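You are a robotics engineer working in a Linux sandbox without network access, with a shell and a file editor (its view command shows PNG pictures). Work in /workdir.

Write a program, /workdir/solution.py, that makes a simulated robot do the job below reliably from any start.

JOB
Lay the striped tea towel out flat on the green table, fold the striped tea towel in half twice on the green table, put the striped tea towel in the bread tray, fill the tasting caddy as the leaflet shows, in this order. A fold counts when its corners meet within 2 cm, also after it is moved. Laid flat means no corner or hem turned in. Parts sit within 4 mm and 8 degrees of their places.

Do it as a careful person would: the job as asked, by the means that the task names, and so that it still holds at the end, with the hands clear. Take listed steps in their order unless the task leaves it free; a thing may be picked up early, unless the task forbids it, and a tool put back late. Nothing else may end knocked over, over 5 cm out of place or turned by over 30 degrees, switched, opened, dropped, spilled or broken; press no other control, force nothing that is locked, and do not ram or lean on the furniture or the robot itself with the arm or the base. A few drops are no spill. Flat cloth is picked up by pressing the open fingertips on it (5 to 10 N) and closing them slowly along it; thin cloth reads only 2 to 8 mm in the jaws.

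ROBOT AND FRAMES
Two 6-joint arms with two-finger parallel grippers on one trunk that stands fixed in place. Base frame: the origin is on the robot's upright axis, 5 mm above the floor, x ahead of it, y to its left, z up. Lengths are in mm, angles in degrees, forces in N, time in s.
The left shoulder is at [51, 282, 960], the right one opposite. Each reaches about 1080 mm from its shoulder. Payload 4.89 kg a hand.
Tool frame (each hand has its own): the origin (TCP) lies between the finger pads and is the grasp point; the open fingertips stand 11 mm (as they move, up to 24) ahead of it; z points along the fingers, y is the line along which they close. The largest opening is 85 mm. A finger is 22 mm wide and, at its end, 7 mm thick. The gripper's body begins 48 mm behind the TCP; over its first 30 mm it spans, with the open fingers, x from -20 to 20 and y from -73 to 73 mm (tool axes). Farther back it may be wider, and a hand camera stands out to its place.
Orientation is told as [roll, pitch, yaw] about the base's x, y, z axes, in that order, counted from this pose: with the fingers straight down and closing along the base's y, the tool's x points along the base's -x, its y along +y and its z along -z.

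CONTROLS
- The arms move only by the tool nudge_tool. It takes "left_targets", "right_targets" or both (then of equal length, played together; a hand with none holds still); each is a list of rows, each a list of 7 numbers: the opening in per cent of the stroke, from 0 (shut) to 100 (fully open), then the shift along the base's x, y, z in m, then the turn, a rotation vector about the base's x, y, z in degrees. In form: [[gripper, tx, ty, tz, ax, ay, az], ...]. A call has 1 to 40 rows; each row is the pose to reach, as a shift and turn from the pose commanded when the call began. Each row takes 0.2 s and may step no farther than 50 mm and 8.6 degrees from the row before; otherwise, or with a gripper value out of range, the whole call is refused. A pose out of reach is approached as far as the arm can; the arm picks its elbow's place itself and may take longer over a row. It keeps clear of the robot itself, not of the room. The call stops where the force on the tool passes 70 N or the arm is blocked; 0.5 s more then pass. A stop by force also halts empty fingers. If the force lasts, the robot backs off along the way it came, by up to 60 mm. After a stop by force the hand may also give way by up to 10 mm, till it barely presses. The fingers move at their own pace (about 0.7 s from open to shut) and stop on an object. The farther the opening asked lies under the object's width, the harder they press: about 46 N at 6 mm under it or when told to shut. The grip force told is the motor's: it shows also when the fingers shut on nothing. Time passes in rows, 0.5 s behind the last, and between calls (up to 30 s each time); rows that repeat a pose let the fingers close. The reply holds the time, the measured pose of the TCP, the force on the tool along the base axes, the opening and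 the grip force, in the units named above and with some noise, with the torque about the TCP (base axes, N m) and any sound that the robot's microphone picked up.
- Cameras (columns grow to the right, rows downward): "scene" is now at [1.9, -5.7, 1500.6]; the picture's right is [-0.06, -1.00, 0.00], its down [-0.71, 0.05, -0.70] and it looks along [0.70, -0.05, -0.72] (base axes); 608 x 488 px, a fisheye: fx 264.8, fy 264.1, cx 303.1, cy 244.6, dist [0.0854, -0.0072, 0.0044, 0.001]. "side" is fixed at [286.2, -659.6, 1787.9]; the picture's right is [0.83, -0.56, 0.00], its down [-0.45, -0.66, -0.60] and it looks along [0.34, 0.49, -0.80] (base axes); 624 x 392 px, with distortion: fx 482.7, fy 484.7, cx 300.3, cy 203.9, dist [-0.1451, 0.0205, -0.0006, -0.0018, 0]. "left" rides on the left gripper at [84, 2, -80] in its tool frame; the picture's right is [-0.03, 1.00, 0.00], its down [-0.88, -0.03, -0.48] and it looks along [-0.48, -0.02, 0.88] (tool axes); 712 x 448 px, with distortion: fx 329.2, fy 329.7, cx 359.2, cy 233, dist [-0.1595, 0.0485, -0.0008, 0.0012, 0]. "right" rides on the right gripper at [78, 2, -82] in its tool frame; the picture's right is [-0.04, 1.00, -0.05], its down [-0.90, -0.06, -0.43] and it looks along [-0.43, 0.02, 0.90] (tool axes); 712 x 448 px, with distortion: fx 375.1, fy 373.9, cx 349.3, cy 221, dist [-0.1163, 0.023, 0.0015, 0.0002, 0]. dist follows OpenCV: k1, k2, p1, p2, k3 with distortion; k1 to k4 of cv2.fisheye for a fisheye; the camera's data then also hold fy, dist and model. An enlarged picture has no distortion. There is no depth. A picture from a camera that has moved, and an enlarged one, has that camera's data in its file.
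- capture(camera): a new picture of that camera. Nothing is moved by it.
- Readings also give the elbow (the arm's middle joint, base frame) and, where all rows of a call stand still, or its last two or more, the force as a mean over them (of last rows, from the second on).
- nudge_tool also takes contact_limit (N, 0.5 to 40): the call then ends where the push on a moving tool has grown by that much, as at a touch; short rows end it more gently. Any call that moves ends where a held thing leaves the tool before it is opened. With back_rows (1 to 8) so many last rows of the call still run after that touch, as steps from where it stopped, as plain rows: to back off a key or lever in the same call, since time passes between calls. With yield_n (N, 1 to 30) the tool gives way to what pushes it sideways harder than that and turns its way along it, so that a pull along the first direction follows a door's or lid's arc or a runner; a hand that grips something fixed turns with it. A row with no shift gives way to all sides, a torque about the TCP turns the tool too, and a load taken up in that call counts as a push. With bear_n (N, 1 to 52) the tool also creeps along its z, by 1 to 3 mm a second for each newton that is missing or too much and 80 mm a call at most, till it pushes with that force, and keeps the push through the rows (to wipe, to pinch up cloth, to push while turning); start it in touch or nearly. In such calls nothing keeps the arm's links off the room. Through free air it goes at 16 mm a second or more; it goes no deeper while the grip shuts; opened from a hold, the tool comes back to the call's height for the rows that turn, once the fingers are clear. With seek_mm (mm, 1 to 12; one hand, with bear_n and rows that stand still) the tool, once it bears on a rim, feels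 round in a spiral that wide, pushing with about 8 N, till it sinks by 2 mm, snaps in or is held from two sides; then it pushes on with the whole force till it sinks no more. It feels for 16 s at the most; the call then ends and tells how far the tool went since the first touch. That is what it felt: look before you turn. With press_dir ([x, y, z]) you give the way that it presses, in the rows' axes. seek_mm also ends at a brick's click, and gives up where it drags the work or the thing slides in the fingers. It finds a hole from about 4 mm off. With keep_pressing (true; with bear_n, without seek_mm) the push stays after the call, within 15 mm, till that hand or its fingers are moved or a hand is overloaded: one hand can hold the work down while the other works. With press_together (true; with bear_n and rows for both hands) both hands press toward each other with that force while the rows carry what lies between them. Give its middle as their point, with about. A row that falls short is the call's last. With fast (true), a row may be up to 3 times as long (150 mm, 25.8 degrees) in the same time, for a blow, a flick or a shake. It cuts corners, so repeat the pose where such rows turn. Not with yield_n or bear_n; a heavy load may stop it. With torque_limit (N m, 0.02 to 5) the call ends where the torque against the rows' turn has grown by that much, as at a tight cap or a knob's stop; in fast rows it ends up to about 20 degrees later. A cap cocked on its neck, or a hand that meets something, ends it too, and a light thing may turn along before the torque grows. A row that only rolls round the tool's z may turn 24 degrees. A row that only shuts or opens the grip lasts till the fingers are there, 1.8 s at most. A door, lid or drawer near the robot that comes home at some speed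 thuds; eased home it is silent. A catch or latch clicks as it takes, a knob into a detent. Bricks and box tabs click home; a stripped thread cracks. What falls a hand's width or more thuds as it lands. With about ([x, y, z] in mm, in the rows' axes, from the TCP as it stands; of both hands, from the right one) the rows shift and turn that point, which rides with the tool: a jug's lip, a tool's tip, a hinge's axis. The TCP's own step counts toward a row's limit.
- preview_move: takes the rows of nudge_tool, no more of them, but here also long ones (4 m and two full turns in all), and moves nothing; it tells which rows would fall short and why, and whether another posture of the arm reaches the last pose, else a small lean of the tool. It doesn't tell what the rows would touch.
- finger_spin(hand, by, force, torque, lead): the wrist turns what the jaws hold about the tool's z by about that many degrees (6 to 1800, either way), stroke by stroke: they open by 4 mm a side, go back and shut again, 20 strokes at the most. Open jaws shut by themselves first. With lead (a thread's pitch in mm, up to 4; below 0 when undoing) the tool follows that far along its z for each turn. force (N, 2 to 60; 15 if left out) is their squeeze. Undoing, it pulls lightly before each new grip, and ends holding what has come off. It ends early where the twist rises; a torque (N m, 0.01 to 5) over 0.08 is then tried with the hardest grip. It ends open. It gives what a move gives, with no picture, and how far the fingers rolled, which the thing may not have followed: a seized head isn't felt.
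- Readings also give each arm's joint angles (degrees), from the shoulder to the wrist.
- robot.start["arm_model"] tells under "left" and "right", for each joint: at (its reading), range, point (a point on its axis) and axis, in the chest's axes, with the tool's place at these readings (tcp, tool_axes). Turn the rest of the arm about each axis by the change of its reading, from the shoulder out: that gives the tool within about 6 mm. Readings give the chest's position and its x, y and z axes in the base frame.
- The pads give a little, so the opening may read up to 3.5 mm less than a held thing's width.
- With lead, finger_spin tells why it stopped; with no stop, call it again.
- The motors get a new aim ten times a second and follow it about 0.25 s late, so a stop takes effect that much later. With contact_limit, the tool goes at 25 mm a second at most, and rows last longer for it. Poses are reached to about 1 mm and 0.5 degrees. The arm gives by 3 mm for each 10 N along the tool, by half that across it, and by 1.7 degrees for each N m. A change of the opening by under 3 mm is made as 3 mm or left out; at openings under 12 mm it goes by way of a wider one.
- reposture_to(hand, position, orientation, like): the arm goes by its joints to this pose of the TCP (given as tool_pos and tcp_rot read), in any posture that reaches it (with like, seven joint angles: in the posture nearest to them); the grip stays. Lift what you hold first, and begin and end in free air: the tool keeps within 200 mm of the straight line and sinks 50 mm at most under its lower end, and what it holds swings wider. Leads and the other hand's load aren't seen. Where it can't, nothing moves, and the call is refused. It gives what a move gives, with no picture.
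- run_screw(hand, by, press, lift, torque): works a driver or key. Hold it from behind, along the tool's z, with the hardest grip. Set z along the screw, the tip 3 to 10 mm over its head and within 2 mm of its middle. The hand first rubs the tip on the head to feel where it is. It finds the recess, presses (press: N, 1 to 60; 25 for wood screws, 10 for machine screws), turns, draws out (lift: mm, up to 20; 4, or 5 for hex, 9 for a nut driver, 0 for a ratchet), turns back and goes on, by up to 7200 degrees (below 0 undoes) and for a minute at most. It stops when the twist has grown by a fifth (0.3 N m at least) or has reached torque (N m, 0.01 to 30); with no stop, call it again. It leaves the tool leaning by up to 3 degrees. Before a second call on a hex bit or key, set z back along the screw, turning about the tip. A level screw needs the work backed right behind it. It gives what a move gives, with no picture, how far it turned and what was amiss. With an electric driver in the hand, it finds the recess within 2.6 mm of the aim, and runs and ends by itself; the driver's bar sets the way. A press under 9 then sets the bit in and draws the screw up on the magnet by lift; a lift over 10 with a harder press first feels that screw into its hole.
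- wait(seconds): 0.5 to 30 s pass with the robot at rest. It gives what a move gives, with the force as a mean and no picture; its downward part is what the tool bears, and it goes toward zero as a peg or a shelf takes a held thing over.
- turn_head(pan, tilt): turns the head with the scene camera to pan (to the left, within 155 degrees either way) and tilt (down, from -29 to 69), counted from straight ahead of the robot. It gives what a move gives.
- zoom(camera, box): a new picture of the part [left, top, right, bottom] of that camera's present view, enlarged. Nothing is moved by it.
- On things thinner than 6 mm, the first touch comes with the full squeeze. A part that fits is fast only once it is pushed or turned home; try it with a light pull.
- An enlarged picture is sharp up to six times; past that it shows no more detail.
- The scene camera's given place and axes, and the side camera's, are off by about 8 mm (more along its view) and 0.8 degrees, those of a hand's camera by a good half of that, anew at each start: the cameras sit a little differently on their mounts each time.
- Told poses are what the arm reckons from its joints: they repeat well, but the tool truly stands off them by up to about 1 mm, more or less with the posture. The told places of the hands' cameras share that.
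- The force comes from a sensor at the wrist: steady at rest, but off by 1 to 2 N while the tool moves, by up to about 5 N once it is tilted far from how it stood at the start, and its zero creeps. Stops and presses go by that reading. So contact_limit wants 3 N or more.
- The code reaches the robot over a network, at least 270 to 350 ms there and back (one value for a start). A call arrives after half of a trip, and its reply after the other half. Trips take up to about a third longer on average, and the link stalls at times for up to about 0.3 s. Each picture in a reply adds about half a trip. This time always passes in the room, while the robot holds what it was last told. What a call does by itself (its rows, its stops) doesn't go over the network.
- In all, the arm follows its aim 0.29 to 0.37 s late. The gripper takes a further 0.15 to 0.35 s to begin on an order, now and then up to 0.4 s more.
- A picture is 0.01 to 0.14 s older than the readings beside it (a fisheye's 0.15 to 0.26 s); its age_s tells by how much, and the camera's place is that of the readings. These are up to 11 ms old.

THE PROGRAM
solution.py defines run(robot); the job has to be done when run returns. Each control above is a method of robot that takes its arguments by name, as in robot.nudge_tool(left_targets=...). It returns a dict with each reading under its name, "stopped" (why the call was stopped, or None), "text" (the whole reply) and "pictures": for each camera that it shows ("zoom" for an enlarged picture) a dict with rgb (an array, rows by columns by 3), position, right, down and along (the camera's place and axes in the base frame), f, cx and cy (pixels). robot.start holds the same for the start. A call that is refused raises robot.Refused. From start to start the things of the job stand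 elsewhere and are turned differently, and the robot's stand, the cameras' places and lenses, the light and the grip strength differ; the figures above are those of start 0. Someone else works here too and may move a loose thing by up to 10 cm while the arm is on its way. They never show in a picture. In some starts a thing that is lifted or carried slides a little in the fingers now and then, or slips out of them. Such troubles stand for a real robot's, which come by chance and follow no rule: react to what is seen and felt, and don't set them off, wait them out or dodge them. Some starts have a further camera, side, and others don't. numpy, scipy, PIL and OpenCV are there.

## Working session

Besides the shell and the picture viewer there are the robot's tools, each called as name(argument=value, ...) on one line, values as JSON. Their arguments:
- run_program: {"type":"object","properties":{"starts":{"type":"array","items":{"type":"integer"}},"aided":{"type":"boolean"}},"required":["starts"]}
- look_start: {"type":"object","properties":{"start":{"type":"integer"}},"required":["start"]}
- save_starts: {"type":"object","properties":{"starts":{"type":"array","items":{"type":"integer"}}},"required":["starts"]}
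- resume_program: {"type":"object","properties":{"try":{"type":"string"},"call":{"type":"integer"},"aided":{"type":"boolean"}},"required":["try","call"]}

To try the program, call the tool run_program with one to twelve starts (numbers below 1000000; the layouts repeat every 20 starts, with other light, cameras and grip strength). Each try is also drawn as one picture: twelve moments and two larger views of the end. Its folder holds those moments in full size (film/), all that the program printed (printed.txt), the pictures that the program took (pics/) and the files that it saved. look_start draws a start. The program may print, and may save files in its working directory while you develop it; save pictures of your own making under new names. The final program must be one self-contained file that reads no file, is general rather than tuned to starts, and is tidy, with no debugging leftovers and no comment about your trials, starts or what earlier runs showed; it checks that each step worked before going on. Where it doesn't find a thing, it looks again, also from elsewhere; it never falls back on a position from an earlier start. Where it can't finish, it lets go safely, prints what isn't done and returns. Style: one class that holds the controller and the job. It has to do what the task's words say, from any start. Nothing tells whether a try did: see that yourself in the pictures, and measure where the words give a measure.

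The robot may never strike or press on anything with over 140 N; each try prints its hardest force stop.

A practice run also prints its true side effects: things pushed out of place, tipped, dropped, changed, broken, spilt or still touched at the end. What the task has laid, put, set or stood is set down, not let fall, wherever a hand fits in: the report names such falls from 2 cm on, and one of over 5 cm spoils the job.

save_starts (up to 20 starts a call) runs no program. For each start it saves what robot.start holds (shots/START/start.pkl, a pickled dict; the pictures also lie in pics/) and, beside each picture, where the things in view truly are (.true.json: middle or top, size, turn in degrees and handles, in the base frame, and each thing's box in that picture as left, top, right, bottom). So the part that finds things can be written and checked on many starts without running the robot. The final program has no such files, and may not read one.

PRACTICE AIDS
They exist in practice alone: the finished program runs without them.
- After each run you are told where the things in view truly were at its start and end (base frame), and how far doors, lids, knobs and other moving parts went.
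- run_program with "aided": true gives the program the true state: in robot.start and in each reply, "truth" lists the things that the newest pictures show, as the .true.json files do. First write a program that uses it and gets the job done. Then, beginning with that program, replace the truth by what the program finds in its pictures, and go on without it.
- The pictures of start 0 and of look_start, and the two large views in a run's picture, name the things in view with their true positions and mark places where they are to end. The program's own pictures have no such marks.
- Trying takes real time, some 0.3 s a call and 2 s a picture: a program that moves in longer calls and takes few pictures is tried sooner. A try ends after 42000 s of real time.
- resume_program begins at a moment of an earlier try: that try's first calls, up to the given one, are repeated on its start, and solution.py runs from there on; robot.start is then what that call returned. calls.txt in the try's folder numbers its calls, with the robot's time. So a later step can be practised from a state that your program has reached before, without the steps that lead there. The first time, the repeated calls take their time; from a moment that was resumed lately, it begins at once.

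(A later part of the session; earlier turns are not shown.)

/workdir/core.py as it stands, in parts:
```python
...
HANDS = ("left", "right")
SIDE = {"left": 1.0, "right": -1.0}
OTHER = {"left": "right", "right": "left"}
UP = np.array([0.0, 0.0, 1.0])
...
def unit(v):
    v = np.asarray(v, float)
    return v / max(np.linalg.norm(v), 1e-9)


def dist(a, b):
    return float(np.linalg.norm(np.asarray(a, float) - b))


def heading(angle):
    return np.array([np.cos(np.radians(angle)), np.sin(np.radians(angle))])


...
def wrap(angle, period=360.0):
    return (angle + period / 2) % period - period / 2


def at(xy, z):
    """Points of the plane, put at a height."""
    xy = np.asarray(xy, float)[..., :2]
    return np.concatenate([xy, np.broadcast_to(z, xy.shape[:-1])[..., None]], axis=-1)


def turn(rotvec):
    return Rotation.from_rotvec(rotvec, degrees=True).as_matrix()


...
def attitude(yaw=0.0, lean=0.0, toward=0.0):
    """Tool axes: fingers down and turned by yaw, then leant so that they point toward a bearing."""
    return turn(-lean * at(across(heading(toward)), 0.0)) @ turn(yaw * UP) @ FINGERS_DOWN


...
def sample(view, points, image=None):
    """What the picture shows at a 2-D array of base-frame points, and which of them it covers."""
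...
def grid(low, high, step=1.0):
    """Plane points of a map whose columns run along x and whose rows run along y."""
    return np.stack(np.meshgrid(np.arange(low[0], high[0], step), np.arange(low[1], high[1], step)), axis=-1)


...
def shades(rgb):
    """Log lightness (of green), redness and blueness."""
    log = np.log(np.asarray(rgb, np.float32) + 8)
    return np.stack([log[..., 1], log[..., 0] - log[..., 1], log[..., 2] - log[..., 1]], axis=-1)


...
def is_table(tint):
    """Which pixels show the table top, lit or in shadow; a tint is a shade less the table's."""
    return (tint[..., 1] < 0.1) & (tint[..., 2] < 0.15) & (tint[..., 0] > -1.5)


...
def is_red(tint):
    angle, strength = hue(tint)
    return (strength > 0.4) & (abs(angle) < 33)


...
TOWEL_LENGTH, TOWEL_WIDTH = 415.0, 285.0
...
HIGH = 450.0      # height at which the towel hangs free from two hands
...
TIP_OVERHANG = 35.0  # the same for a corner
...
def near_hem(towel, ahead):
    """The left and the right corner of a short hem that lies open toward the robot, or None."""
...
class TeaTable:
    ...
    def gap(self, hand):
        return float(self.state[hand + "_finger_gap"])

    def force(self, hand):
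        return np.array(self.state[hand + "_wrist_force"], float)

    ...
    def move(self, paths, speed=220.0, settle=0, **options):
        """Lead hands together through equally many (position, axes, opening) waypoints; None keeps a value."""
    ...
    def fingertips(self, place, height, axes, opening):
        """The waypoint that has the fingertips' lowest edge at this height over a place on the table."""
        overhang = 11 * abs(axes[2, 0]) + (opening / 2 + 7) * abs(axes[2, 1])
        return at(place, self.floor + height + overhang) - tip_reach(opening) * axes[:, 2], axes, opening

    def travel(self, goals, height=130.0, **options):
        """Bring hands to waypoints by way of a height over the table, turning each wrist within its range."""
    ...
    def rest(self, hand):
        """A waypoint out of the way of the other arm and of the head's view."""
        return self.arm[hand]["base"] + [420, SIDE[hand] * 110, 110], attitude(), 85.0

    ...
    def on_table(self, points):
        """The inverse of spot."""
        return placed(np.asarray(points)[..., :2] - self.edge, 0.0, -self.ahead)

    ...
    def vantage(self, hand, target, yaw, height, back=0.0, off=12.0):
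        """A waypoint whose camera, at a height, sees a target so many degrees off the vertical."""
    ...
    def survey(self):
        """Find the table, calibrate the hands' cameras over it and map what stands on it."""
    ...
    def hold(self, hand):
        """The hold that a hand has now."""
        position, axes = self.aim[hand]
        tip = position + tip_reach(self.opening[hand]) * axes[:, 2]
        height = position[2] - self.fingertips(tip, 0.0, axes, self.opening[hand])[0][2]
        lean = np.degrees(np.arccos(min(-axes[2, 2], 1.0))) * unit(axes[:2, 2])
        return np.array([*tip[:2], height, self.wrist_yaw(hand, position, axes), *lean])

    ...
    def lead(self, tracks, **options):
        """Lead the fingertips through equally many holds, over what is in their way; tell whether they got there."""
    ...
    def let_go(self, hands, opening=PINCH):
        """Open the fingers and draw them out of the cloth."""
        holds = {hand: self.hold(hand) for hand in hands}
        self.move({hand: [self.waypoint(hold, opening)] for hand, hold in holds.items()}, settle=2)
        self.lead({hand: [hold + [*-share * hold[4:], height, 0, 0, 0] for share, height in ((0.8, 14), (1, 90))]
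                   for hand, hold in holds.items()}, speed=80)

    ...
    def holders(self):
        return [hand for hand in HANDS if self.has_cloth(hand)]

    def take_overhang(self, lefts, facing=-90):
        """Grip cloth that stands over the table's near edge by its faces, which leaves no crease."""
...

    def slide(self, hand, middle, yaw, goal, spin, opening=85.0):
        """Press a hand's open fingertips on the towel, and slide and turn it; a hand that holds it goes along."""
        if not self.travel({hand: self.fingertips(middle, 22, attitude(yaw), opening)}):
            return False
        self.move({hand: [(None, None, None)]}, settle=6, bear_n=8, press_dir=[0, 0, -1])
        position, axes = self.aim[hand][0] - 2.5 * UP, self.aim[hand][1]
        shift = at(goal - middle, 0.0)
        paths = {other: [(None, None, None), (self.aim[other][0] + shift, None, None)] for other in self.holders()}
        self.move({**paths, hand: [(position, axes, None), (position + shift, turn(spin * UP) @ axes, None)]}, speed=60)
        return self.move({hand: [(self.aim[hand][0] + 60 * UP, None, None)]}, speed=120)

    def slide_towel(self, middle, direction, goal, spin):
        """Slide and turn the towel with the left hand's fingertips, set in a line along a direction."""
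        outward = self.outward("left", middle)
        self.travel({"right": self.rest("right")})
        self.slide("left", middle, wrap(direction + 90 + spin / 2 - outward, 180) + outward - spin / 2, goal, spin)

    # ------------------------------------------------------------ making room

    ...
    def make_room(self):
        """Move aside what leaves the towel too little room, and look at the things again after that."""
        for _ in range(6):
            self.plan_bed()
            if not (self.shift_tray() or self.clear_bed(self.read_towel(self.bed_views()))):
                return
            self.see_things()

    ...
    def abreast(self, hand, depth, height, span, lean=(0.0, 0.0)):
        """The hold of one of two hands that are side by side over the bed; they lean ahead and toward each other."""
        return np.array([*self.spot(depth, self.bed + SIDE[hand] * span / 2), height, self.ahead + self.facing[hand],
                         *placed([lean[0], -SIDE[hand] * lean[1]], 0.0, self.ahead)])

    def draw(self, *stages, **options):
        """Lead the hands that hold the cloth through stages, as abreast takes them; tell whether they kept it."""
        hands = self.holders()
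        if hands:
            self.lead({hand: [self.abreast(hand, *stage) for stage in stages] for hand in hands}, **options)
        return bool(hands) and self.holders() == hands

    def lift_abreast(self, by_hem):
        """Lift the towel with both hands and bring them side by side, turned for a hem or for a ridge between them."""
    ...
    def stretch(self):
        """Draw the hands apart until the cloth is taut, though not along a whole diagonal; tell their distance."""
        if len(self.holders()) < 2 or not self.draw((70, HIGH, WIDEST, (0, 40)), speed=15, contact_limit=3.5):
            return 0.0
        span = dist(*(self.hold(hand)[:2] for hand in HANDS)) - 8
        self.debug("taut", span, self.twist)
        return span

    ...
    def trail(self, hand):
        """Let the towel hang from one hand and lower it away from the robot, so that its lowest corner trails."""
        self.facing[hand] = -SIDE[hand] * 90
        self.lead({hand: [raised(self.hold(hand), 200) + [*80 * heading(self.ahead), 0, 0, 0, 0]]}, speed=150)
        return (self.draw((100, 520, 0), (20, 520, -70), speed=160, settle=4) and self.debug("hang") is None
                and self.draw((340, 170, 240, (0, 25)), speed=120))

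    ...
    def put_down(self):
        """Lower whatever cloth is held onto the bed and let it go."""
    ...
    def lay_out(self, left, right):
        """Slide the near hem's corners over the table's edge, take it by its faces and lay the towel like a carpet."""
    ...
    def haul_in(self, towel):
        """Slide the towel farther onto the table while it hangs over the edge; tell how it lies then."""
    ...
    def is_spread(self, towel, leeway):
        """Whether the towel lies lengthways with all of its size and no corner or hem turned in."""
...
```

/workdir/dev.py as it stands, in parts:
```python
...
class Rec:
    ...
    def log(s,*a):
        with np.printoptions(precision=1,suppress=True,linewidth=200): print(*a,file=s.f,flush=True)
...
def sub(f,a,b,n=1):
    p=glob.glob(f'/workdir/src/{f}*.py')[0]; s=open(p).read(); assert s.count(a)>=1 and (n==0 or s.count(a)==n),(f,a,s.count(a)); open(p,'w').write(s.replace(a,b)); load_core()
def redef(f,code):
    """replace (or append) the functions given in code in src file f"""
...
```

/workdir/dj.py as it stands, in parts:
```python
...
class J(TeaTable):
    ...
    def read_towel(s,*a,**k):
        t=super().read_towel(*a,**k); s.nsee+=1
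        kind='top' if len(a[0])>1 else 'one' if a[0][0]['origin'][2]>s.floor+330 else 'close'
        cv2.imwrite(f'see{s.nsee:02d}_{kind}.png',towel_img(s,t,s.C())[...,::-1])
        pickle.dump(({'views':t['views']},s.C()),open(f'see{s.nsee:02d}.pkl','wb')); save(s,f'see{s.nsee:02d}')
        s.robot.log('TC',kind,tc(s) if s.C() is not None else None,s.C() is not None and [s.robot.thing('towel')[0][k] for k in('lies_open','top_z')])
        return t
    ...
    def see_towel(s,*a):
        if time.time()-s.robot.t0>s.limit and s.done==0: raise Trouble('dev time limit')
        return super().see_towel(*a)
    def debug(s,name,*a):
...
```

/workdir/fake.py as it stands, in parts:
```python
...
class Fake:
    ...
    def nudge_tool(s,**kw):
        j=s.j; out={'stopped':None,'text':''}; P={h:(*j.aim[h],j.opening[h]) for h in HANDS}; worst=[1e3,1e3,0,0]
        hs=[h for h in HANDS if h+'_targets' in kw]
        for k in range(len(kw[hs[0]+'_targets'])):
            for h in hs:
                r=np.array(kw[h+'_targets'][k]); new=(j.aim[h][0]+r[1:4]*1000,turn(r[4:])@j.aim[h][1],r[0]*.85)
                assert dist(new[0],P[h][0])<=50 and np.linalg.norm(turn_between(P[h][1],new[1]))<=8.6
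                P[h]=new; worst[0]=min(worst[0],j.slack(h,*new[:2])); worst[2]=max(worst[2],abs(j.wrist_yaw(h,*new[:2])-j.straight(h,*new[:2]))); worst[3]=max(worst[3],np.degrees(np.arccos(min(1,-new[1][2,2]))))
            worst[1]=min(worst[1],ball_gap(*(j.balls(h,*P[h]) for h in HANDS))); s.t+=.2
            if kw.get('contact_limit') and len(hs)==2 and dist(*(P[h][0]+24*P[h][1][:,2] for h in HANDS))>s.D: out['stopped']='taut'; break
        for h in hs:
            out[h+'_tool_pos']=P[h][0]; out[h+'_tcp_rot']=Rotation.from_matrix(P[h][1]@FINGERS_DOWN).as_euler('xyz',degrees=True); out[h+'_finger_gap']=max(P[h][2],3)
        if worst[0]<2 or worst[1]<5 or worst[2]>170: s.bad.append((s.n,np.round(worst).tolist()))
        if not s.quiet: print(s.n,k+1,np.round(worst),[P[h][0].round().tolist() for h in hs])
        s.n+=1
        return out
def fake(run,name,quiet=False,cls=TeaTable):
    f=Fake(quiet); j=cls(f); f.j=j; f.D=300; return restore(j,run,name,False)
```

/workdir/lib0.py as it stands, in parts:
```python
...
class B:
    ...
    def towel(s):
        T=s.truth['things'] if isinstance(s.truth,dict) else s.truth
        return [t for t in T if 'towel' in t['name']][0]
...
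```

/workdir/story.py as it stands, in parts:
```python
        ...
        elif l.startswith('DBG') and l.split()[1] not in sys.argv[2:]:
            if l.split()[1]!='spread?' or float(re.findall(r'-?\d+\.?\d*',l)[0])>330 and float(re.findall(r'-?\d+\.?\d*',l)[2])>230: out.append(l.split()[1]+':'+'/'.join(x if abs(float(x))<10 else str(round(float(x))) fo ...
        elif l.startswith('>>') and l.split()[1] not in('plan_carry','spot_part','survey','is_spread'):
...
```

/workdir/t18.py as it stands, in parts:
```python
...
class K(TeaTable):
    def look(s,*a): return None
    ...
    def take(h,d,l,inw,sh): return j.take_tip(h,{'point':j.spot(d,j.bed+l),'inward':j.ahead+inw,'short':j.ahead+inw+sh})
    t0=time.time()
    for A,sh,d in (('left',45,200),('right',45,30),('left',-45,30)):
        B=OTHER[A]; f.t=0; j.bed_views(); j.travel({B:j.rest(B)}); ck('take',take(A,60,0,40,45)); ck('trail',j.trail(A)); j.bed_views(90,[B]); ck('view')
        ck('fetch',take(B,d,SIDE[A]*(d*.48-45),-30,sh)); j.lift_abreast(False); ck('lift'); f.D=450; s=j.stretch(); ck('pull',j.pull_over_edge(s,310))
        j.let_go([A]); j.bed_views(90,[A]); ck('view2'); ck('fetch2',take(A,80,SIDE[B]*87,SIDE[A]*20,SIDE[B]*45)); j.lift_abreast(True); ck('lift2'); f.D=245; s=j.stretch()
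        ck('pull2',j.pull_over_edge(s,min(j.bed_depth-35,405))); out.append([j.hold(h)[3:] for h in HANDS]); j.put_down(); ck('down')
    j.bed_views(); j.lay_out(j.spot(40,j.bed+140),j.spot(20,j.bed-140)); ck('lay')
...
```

View /workdir/v/a.png

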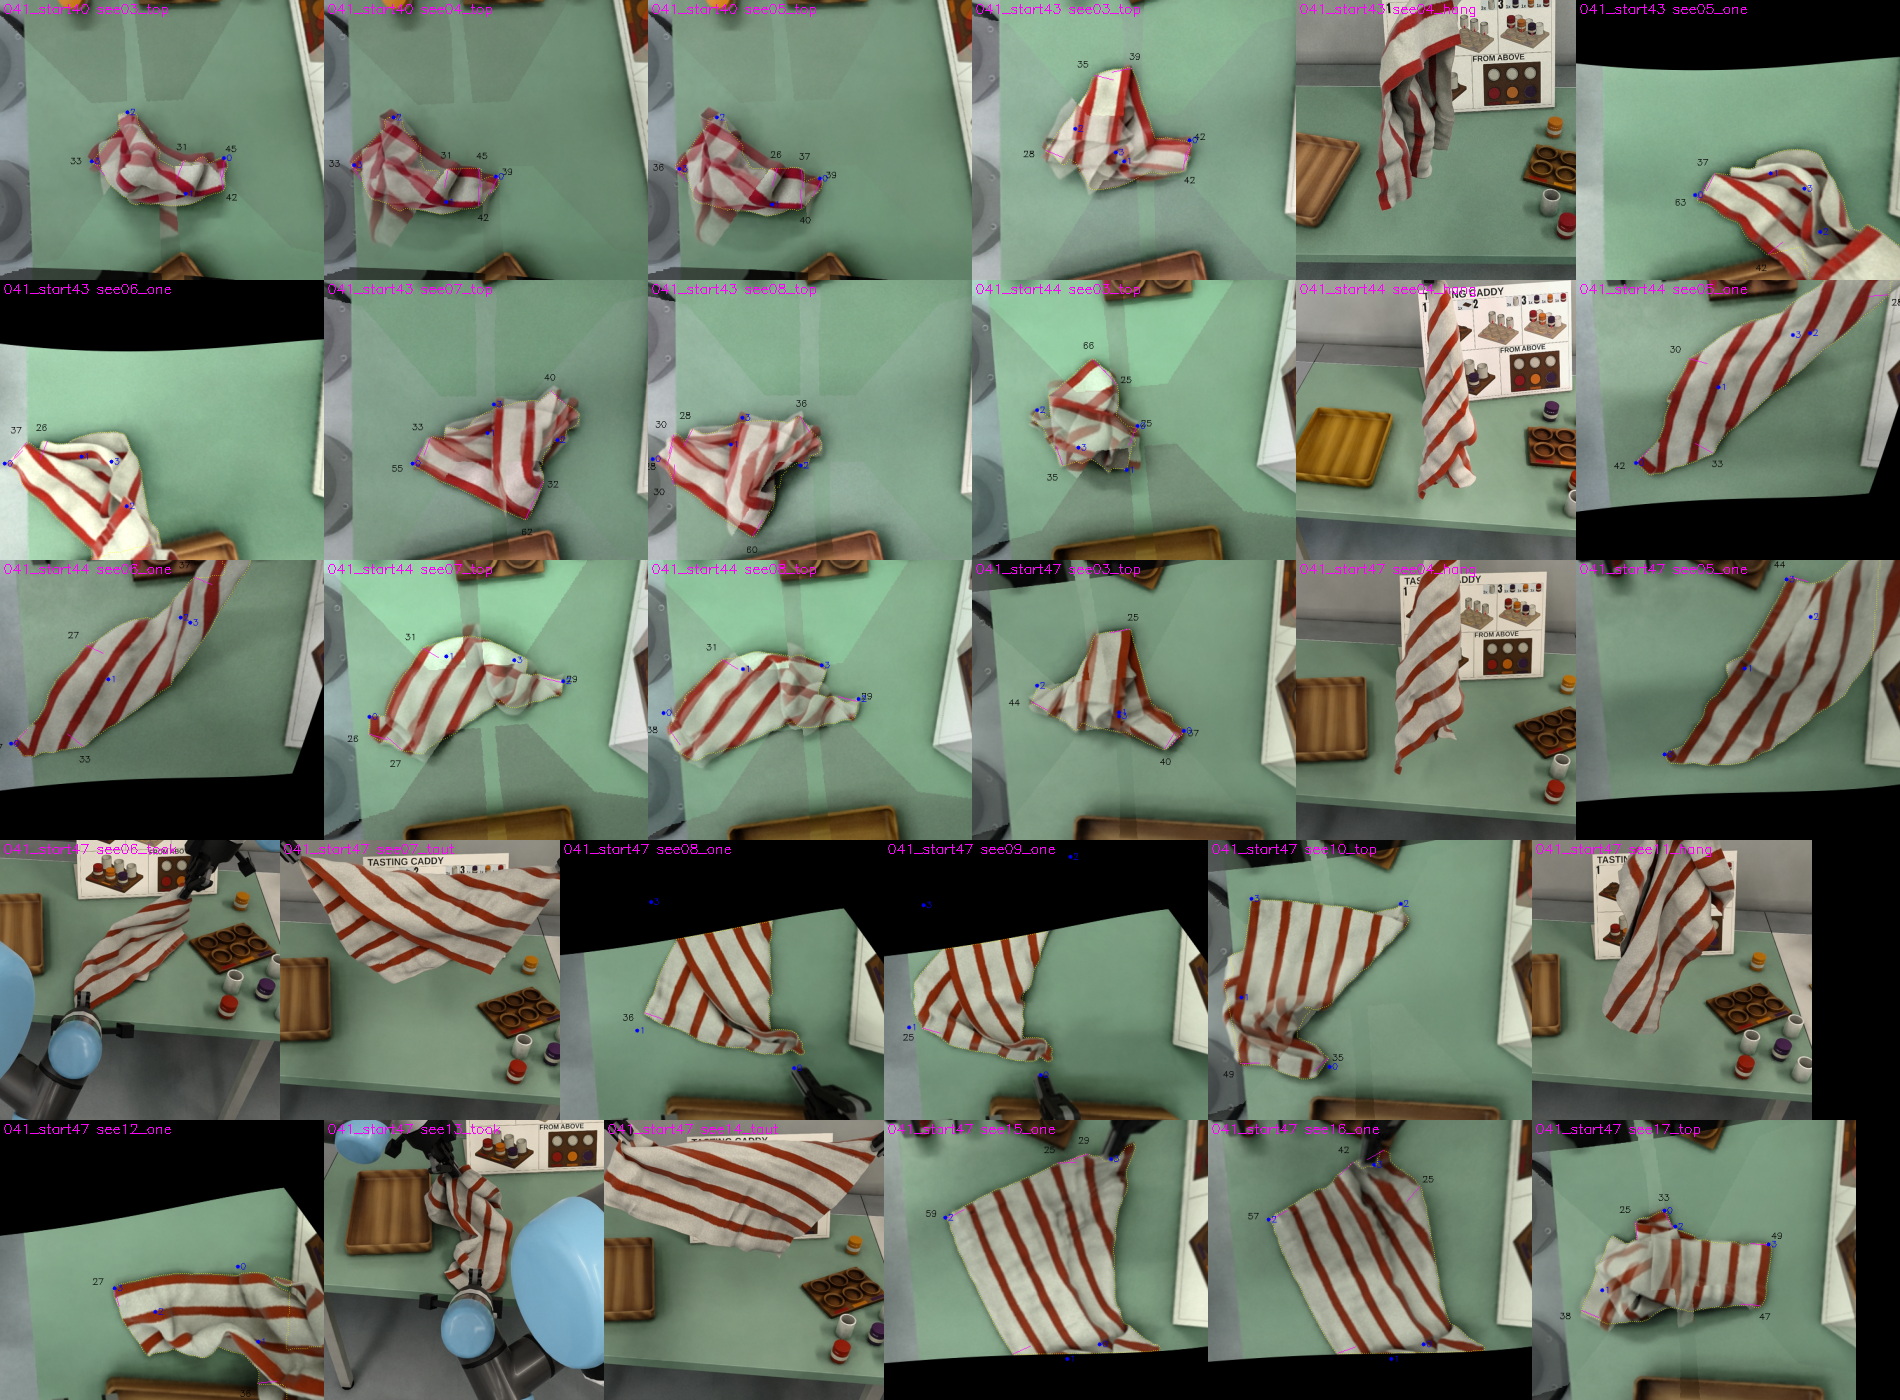

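```bash
cd /workdir && for s in 41 42 43 44 47; do echo == $s; grep -B1 -A3 "^>> take_overhang" runs/041_start$s/log.txt | grep "^#" | sed -E 's/ nudge_tool t=[0-9.]+ real=[0-9]+//; s/\[[-0-9., ]+\] \[[-0-9, ]+\] //g' | tr '\n' ' ' | cut -c1-900; echo; done; grep -A14 "STATE see15" runs/041_start47/log.txt | grep -v "^TC" | cut -c1-230; grep -B1 "DBG taut" runs/041_start4[27]/log.txt | cut -c25-330
```

```text
== 41
#73 L[9] F[0.9, 0.3, 4.0] g3.2  #74 L[9] F[0.0, 0.4, 0.4] g3.2  #75 L[40] F[0.1, 0.2, 0.1] g2.7  

== 42
#73 R[9] F[0.3, -1.1, 1.1] g3.1  #74 R[9] F[-0.4, -1.0, -2.2] g3.1  #75 R[40] F[0.4, -0.1, -0.2] g3.1  #108 R[9] F[0.0, -1.4, -1.4] g2.0  #109 R[9] F[-0.4, -1.5, -2.3] g2.0  #110 R[34] F[0.4, -0.2, -0.6] g2.0  #123 L[9] F[1.0, -0.2, 0.1] g2.7  #142 R[9] F[-0.1, -1.0, -1.5] g2.0  

== 43
#73 L[9] F[0.7, 1.0, 1.1] g10.8  #74 L[9] F[-0.3, 1.0, -0.9] g10.3  #75 L[34] F[0.1, 0.0, -1.2] g5.3  

== 44
#73 R[9] F[-1.6, 0.6, 4.3] g2.8  #74 R[9] F[-2.5, 0.8, 0.9] g2.4  #75 R[34] F[-0.3, -0.1, -0.1] g2.8  

== 47
#94 R[9] F[1.2, -0.8, 3.2] g3.2  #95 R[9] F[0.2, -0.6, 0.0] g3.2  #96 R[40] F[0.5, -0.6, -0.5] g3.2  #111 L[9] F[-0.8, 0.5, 2.3] g1.1  #146 L[9] F[-0.2, 0.5, 3.8] g2.4  #147 L[9] F[-0.9, 0.3, 1.4] g2.4  #148 L[34] F[-0.8, 0.4, 0.7] g2.4  #161 R[9] F[0.3, -0.2, 0.9] g1.6  #180 L[9] F[-0.2, 0.8, 2.1] g0.0  #181 L[33] F[0.5, -0.3, 1.0] g14.0  #182 capture t=None real=1503 left pic49 TRUE [[897, 18, 732], [846, 41, 732], [653, -178, 736], [819, -264, 785]] open 0.53 top 785.0 #191 L[9] F[-0.3, -0.1, 3.1] g0.0  #192 L[24] F[0.6, -0.6, 1.4] g84.8  

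STATE see15 call 171
#172 nudge_tool t=480.3 real=1423 L[33] [708.9, -162.8, 776.4] [0, 0, 109] F[1.2, -0.5, 1.7] g24.3 
#173 nudge_tool t=482.6 real=1431 L[7] [708.8, -163.1, 765.2] [0, 0, 109] F[0.8, -0.5, 1.6] g24.3 {'bear_n': 8, 'press_dir': [0, 0, -1]}
#174 nudge_tool t=485.6 real=1441 L[10] [611.5, -154.0, 762.4] [0, 0, 85] F[0.0, -0.5, 1.3] g24.3 R[10] [797.3, -263.0, 786.4] [28, 0, -5] F[0.3, 0.4, 0.6] g1.6 
#175 nudge_tool t=487.1 real=1446 L[3] [611.9, -154.1, 822.7] [0, 0, 85] F[0.7, -1.4, 1.2] g24.3 
>> slide ['left', [709.1, -163.2], 108.82, [612.3, -154.5], -23.95, 24.0] = True cpu 0.0
#176 nudge_tool t=490.2 real=1456 L[11] [563.4, -150.1, 808.9] [-48, 0, 85] F[-0.8, 1.0, 1.4] g76.4 
#177 nudge_tool t=492.3 real=1462 L[6] [592.7, -153.3, 733.0] [-48, 0, 85] F[-1.4, 1.0, 2.0] g76.4 
#178 nudge_tool t=493.8 real=1467 L[3] [604.9, -154.2, 732.4] [-48, 0, 85] F[-1.2, 0.6, 1.9] g76.4 {'contact_limit': 4}
#179 nudge_tool t=495.5 real=1471 L[4] [604.5, -153.3, 772.2] [-48, 0, 85] F[-1.2, 0.6, 2.1] g76.4 
#180 nudge_tool t=498.2 real=1479 L[9] [572.4, -151.1, 755.8] [-48, 0, 85] F[-0.2, 0.8, 2.1] g0.0 
>> take_overhang [{'left': -110.04}, 90] = False cpu 0.0
>> take_tip ['left', {'point': [658.0, -180.6], 'inward': 18.82, 'angle': 112.23, 'likeness': 0.59, 'short': -26.68}] = False cpu 0.1
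#181 nudge_tool t=505.8 real=1502 L[33] [680.0, -128.8, 1048.3] [0, 0, -95] F[0.5, -0.3, 1.0] g14.0 
-#126 nudge_tool t=352.0 real=1016 L[26] [642.8, 212.6, 1215.6] [-37, -3, 0] F[0.8, -2.4, 1.4] g2.3 R[26] [637.9, -200.4, 1214.3] [39, 0, -1] F[3.6, 1.6, 1.4] g2.0 {'contact_limit': 3.5} STOP stopped in row 25 (left hand): the force on the tool changed by as much as was asked; the 
:DBG taut [375.4, {'left': 0.0, 'right': -180.0}]

-#145 nudge_tool t=408.4 real=1312 L[34] [643.0, 138.8, 1217.7] [-8, -38, -78] F[0.4, -1.8, 1.4] g2.3 R[34] [636.9, -125.9, 1217.6] [3, -37, 78] F[3.2, 1.2, 1.5] g2.0 {'contact_limit': 3.5} STOP stopped in row 7 (left hand): the force on the tool changed by as much as was asked; the c
:DBG taut [227.17, {'left': 0.0, 'right': 0.0}]

-#114 nudge_tool t=292.1 real=679 L[24] [686.6, 116.5, 1204.6] [-38, -3, -4] F[0.2, -0.4, 1.6] g1.1 R[24] [649.1, -316.2, 1203.7] [39, 0, -5] F[-0.2, 0.6, 0.2] g3.2 {'contact_limit': 3.5}
:DBG taut [396.89, {'left': 180.0, 'right': -180.0}]

-#164 nudge_tool t=452.7 real=1306 L[40] [686.5, 103.5, 1203.2] [-39, -1, -5] F[0.1, -3.0, 1.7] g2.4 R[40] [649.5, -301.6, 1203.6] [38, -3, -6] F[-0.1, 2.4, 0.2] g1.6 {'contact_limit': 3.5} STOP stopped in row 40 (right hand): the force on the tool changed by as much as was asked; the
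:DBG taut [368.98, {'left': 0.0, 'right': -180.0}]
```

```bash
cd /workdir && for s in 40 41 42 43 44 47; do echo == $s; awk '/DBG caddy/{f=1} f' runs/041_start$s/log.txt | grep "DBG\|carry_part\|spot_part" | sed -E "s/>> spot_part \['(.)[a-z]*', \{'kind': '([a-z]*)', 'place': (\[[^]]*\]).*\}, ([0-9]+)\] = ([A-Za-z0-9.]*).*/sp(\1 \2 \4)=\5/; s/>> carry_part.*= (.).*/carry=\1\n/; s/DBG fill.*\], \[/fill[/; s/DBG //" | tr '\n' ' ' | sed 's/carry=\(.\)/carry=\1\n/g' | cut -c1-200 | grep -v "touch \[[01].*carry=T"; done
```

```text
== 40
  caddy [[-0.2, -0.2, 0.0, -0.0], 0.87] fill[0.69, 0.47, 0.96, 0.74, 0.82, 0.79]] 
== 41
  caddy [[-0.1, 0.0, -0.0, -0.0], 1.16] fill[0.35, 0.75, 1.28, 0.74, 115.44, 99.18]] sp(r orange 130)=3.07 sp(r orange 15)=None carry=F
  caddy [[-1.0, 0.3, -0.1, 0.0], 1.16] fill[0.69, 1.24, 0.2, 0.67, 115.42, 99.05]] sp(r orange 130)=2.86 sp(r orange 15)=None carry=F
  caddy [[-0.8, 0.5, -0.0, 0.0], 1.16] fill[1.15, 0.71, 0.34, 0.57, 115.73, 98.52]] sp(r orange 130)=2.42 sp(r orange 15)=None carry=F
  caddy [[0.2, 0.3, -0.1, -0.0], 1.05] fill[1.11, 0.49, 0.39, 0.53, 0.97, 98.79]] sp(r purple 130)=1.74 sp(r purple 15)=None carry=F
  caddy [[0.0, -0.2, 0.1, -0.0], 0.89] fill[0.5, 0.15, 1.41, 0.59, 0.88, 1.41]] 
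== 42
  caddy [[-0.1, -0.1, 0.0, 0.0], 1.62] fill[17.02, 184.85, 114.54, 80.3, 177.31, 119.66]] sp(r pot 130)=16.93 sp(r pot 15)=11.73 carry=F
  caddy [[0.0, -0.1, -0.0, -0.0], 1.61] fill[16.66, 114.89, 185.07, 80.56, 177.03, 122.33]] sp(r pot 130)=16.65 sp(r pot 15)=11.41 carry=F
  caddy [[0.2, 0.4, 0.1, 0.0], 1.15] fill[0.49, 26.72, 0.58, 0.75, 174.27, 119.62]] sp(r pot 130)=34.5 sp(r pot 15)=12.43 carry=F
  caddy [[-0.1, 0.0, -0.0, 0.0], 0.98] fill[0.51, 1.15, 0.73, 0.61, 0.64, 0.35]] 
== 43
  caddy [[0.2, 0.2, 0.0, 0.0], 1.48] fill[0.86, 1.29, 146.14, 157.18, 100.05, 86.33]] sp(r pot 130)=0.53 sp(r pot 15)=0.43 touch [3.43] carry=T
  caddy [[0.0, -0.4, 0.0, -0.0], 1.31] fill[0.98, 0.93, 1.34, 157.39, 100.35, 86.41]] sp(r red 130)=0.72 sp(r red 15)=0.22 touch [2.97] carry=T
  caddy [[0.2, -0.0, 0.1, 0.0], 0.88] fill[1.12, 1.35, 0.79, 0.97, 1.04, 1.19]] 
== 44
  caddy [[0.0, 0.1, -0.0, 0.0], 1.65] fill[0.32, 166.61, 173.06, 104.41, 77.88, 98.36]] sp(r pot 130)=0.8 sp(r pot 15)=0.62 touch [3.77] carry=T
  caddy [[-0.1, 0.1, 0.1, 0.0], 0.94] fill[0.98, 0.21, 0.26, 0.48, 0.63, 4.21]] sp(r purple 130)=4.07 sp(r purple 15)=14.41 carry=F
  caddy [[1.0, -0.2, 0.2, 0.0], 0.96] fill[0.88, 0.16, 0.24, 0.58, 0.63, 1.02]] 
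== 47
  caddy [[0.1, -0.1, -0.0, 0.0], 1.53] fill[0.07, 0.75, 192.04, 157.76, 118.38, 125.39]] sp(r pot 130)=1.48 sp(r pot 15)=0.64 touch [4.02] carry=T
  caddy [[-0.0, -0.0, -0.0, 0.0], 1.32] fill[0.78, 0.16, 0.4, 157.7, 120.71, 125.37]] sp(r red 130)=2.77 sp(r red 15)=0.2 touch [6.12] carry=T
  caddy [[4.9, -0.1, -4.0, 0.0], 0.44] caddy [[3.4, 2.3, -4.0, -0.0], 0.54] caddy [[3.3, -0.8, -5.8, -0.0], 0.5] caddy [[-2.5, 2.3, 1.3, -0.0], 0.4] 
```

```bash
cd /workdir && cat > e.py <<'EOF'
from dev import *
redef('q_','''
    def slide(self, hand, middle, yaw, goal, spin, opening=85.0):
        """Press a hand's open fingertips on the towel, and slide and turn it; a hand that holds it goes along."""
        if not self.travel({hand: self.fingertips(middle, 16, attitude(yaw), opening)}):
            return False
        press = {"bear_n": 9, "press_dir": [0, 0, -1]}
        for _ in range(3):
            self.move({hand: [(None, None, None)]}, settle=6, **press)
            if self.force(hand)[2] > 6.5:
                break
        shift = at(goal - middle, 0.0)
        paths = {other: [(None, None, None), (self.aim[other][0] + shift, None, None)] for other in self.holders()}
        position, axes = self.aim[hand][0] - 2.5 * len(paths) * UP, self.aim[hand][1]
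        self.move({**paths, hand: [(position, axes, None), (position + shift, turn(spin * UP) @ axes, None)]},
                  speed=50, **({} if paths else press))
        self.move({hand: [(self.aim[hand][0] + 60 * UP, None, None)]}, speed=120)
        return True
''')
redef('r_','''
    def bed_views(self, depth=210.0):
        """Look down on the bed from both its sides."""
        middle = self.spot(depth, self.bed)
        self.travel({hand: (*self.vantage(hand, middle, self.ahead - SIDE[hand] * 90, 390, 0, 26)[:2], 14.0)
                     for hand in HANDS}, settle=2)
        return [self.look(hand) for hand in HANDS]

    def take_tip(self, hand, tip, overhang=TIP_OVERHANG):
        """Slide a tip of the towel over the table's edge and grip it; tell whether the hand holds it."""
        spot, yaw = tip["point"] + (overhang + 19) * heading(tip["inward"]), self.ahead + SIDE[hand] * 90
        spin = np.clip(wrap(self.ahead - tip["inward"]), -50, 50)
        left = np.clip(self.on_table(spot)[1], self.bed - 110, self.bed + 110)
        goal = self.spot(-overhang, left) + (overhang + 19) * heading(tip["inward"] + spin)
        self.twist[hand] = SIDE[hand] * 90 - np.copysign(90, wrap(tip["short"] - tip["inward"]))
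        return self.slide(hand, spot, yaw - spin, goal, spin, 24.0) and self.take_overhang({hand: left}, 90)

    def pull_over_edge(self, span, depth, height):
        """Let the towel hang before the table and draw it on over the edge, which smooths it, up to a depth."""
        return (self.draw(*[(*stage, span, (0, 40)) for stage in ((70, HIGH), (-70, HIGH - 30), (-60, 150))], speed=160)
                and self.draw((30, 110, min(span, 370), (0, 35)), (depth - 30, 70, min(span, 330), (0, 30)),
                              (depth, height, min(span, 300), (0, 25)), speed=120))

    def hangs_open(self):
        """Whether the head sees the towel hang from both hands with all its length and width."""
        lower_end = at(self.spot(70, self.bed), self.floor + HIGH) + grid((-85, -320), (85, -290), 3) @ [
            at(heading(self.ahead + 90), 0.0), UP]
        view = self.look("scene", lower_end[[0, -1], [0, -1]] + [[0, -90, -90], [0, 90, 330]])
        tint = shades(sample(view, lower_end)[0]) - view["table"]
        self.debug("open?", is_table(tint).mean(), is_red(tint).mean())
        return is_table(tint).mean() < 0.2 and is_red(tint).mean() > 0.1

    def fetch_corner(self, hand, beside):
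        """Let the free hand take the clearest corner, by choice the one beside the held one; tell whether it has."""
        held = self.hold(OTHER[hand])[:2]

        def merit(tip):
            if not beside:
                return tip["likeness"] - self.on_table(tip["point"])[0] / 250
            return (tip["likeness"] + 0.2 * unit(held - tip["point"]) @ heading(tip["short"])
                    - min(abs(dist(held, tip["point"]) - 245), 90) / 600)

        for overhang in (TIP_OVERHANG, TIP_OVERHANG + 8, TIP_OVERHANG + 20):
            over = self.vantage(hand, self.spot(110, self.bed + SIDE[hand] * 30), self.ahead, 390, 0, 10)
            self.travel({hand: (*over[:2], 24.0)}, settle=2)
            tips = [tip for tip in self.read_towel([self.look(hand)])["tips"]
                    if (held - tip["point"]) @ heading(self.ahead) > 100 and abs(wrap(tip["inward"] - self.ahead)) < 75]
            if not tips:
                return False
            if self.take_tip(hand, max(tips, key=merit), overhang):
                return True
        return False

    def unfurl(self, towel, overhang=TIP_OVERHANG):
        """Work from any tip to the corners of a short hem, and lay the towel down with the other one in front.

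        Hung from one hand, the towel's lowest point is a corner. Spread between two hands, further
        corners hang free. The hand with the fewer layers in it keeps its hold.
        """
        tip = max(towel["tips"], key=lambda t: t["likeness"] - abs(wrap(t["inward"] - self.ahead)) / 150)
        free = "right" if self.on_table(tip["point"])[1] > self.bed else "left"
        self.travel({free: self.rest(free)})
        if self.take_tip(OTHER[free], tip, overhang) and self.trail(OTHER[free]):
            for turns in range(6):
                if not self.fetch_corner(free, turns > 0) or len(self.holders()) < 2:
                    break
                self.lift_abreast(turns > 0 and dist(*(self.hold(hand)[:2] for hand in HANDS)) < TOWEL_WIDTH - 10)
                span = self.stretch()
                if abs(span - (TOWEL_WIDTH - 55)) < 50 and self.hangs_open():
                    self.pull_over_edge(span, min(self.bed_depth - 35, TOWEL_LENGTH - 10), 15)
                    break
                if not span or not self.pull_over_edge(span, 300, 60):
                    break
                if self.gap(free) < self.gap(OTHER[free]) + 0.6:
                    free = OTHER[free]
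                self.lead({free: [self.abreast(free, 320, 20, min(span, 160), (0, 25))]}, speed=100)
                self.let_go([free])
        self.put_down()
''')
sub('r_','self.debug("taut", span, self.twist)','self.debug("taut", span, [self.gap(hand) for hand in HANDS], self.twist)')
EOF
python3 e.py; python3 - <<'EOF'
s=open('/workdir/t18.py').read()
s=s.replace("j.bed_views(90,[B])","view(B)").replace("j.bed_views(90,[A])","view(A)").replace("    t0=time.time()","    view=lambda h: j.travel({h:(*j.vantage(h, j.spot(110, j.bed + SIDE[h] * 30), j.ahead, 390, 0, 10)[:2],24.)})\n    t0=time.time()")
s=s.replace("pull_over_edge(s,310))","pull_over_edge(s,300,60)); j.lead({A:[j.abreast(A,320,20,160,(0,25))]})").replace("35,405))","35,405),15)")
open('/workdir/t18.py','w').write(s)
s=open('/workdir/fake.py').read()
s=s.replace("out[h+'_finger_gap']","out[h+'_wrist_force']=[0,0,kw.get('bear_n',0)]; out[h+'_finger_gap']")
open('/workdir/fake.py','w').write(s)
s=open('/workdir/story.py').read()
s=s.replace("[:1 if 'taut'","[:3 if 'taut'")
open('/workdir/story.py','w').write(s)
EOF
python3 t18.py | sed 's/\[array([^)]*), array([^)]*)\]//g'
cat > solution.py <<'EOF'
import sys; sys.path.insert(0,"/workdir")
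from dj import *
def run(robot):
    r=Rec(robot); j=J(r)
    j.survey(); j.make_room(); t=j.see_towel(); k=0
    while time.time()-r.t0<1500 and k<2:
        hem=near_hem(t,j.ahead); r.log('NOTE hem',hem); j.is_spread(t,1)
        if hem: j.lay_out(*hem); k+=1
        elif time.time()-r.t0<1100: j.unfurl(t)
        else: break
        t=j.haul_in(j.see_towel())
    j.is_spread(t,1)
EOF
```

```text
039_start40 -33 10 145 [, , ]
039_start41 -27 10 145 [, , ]
039_start42 -49 10 145 [, , ]
039_start43 -9 10 145 [('fetch', True, [(15, [7.0, 5.0, 144.0, 0.0])]), , , ]
039_start44 -35 8 145 [('fetch', True, [(15, [58.0, 4.0, 143.0, 0.0])]), , , ]
039_start47 -48 8 145 [, , ]
```

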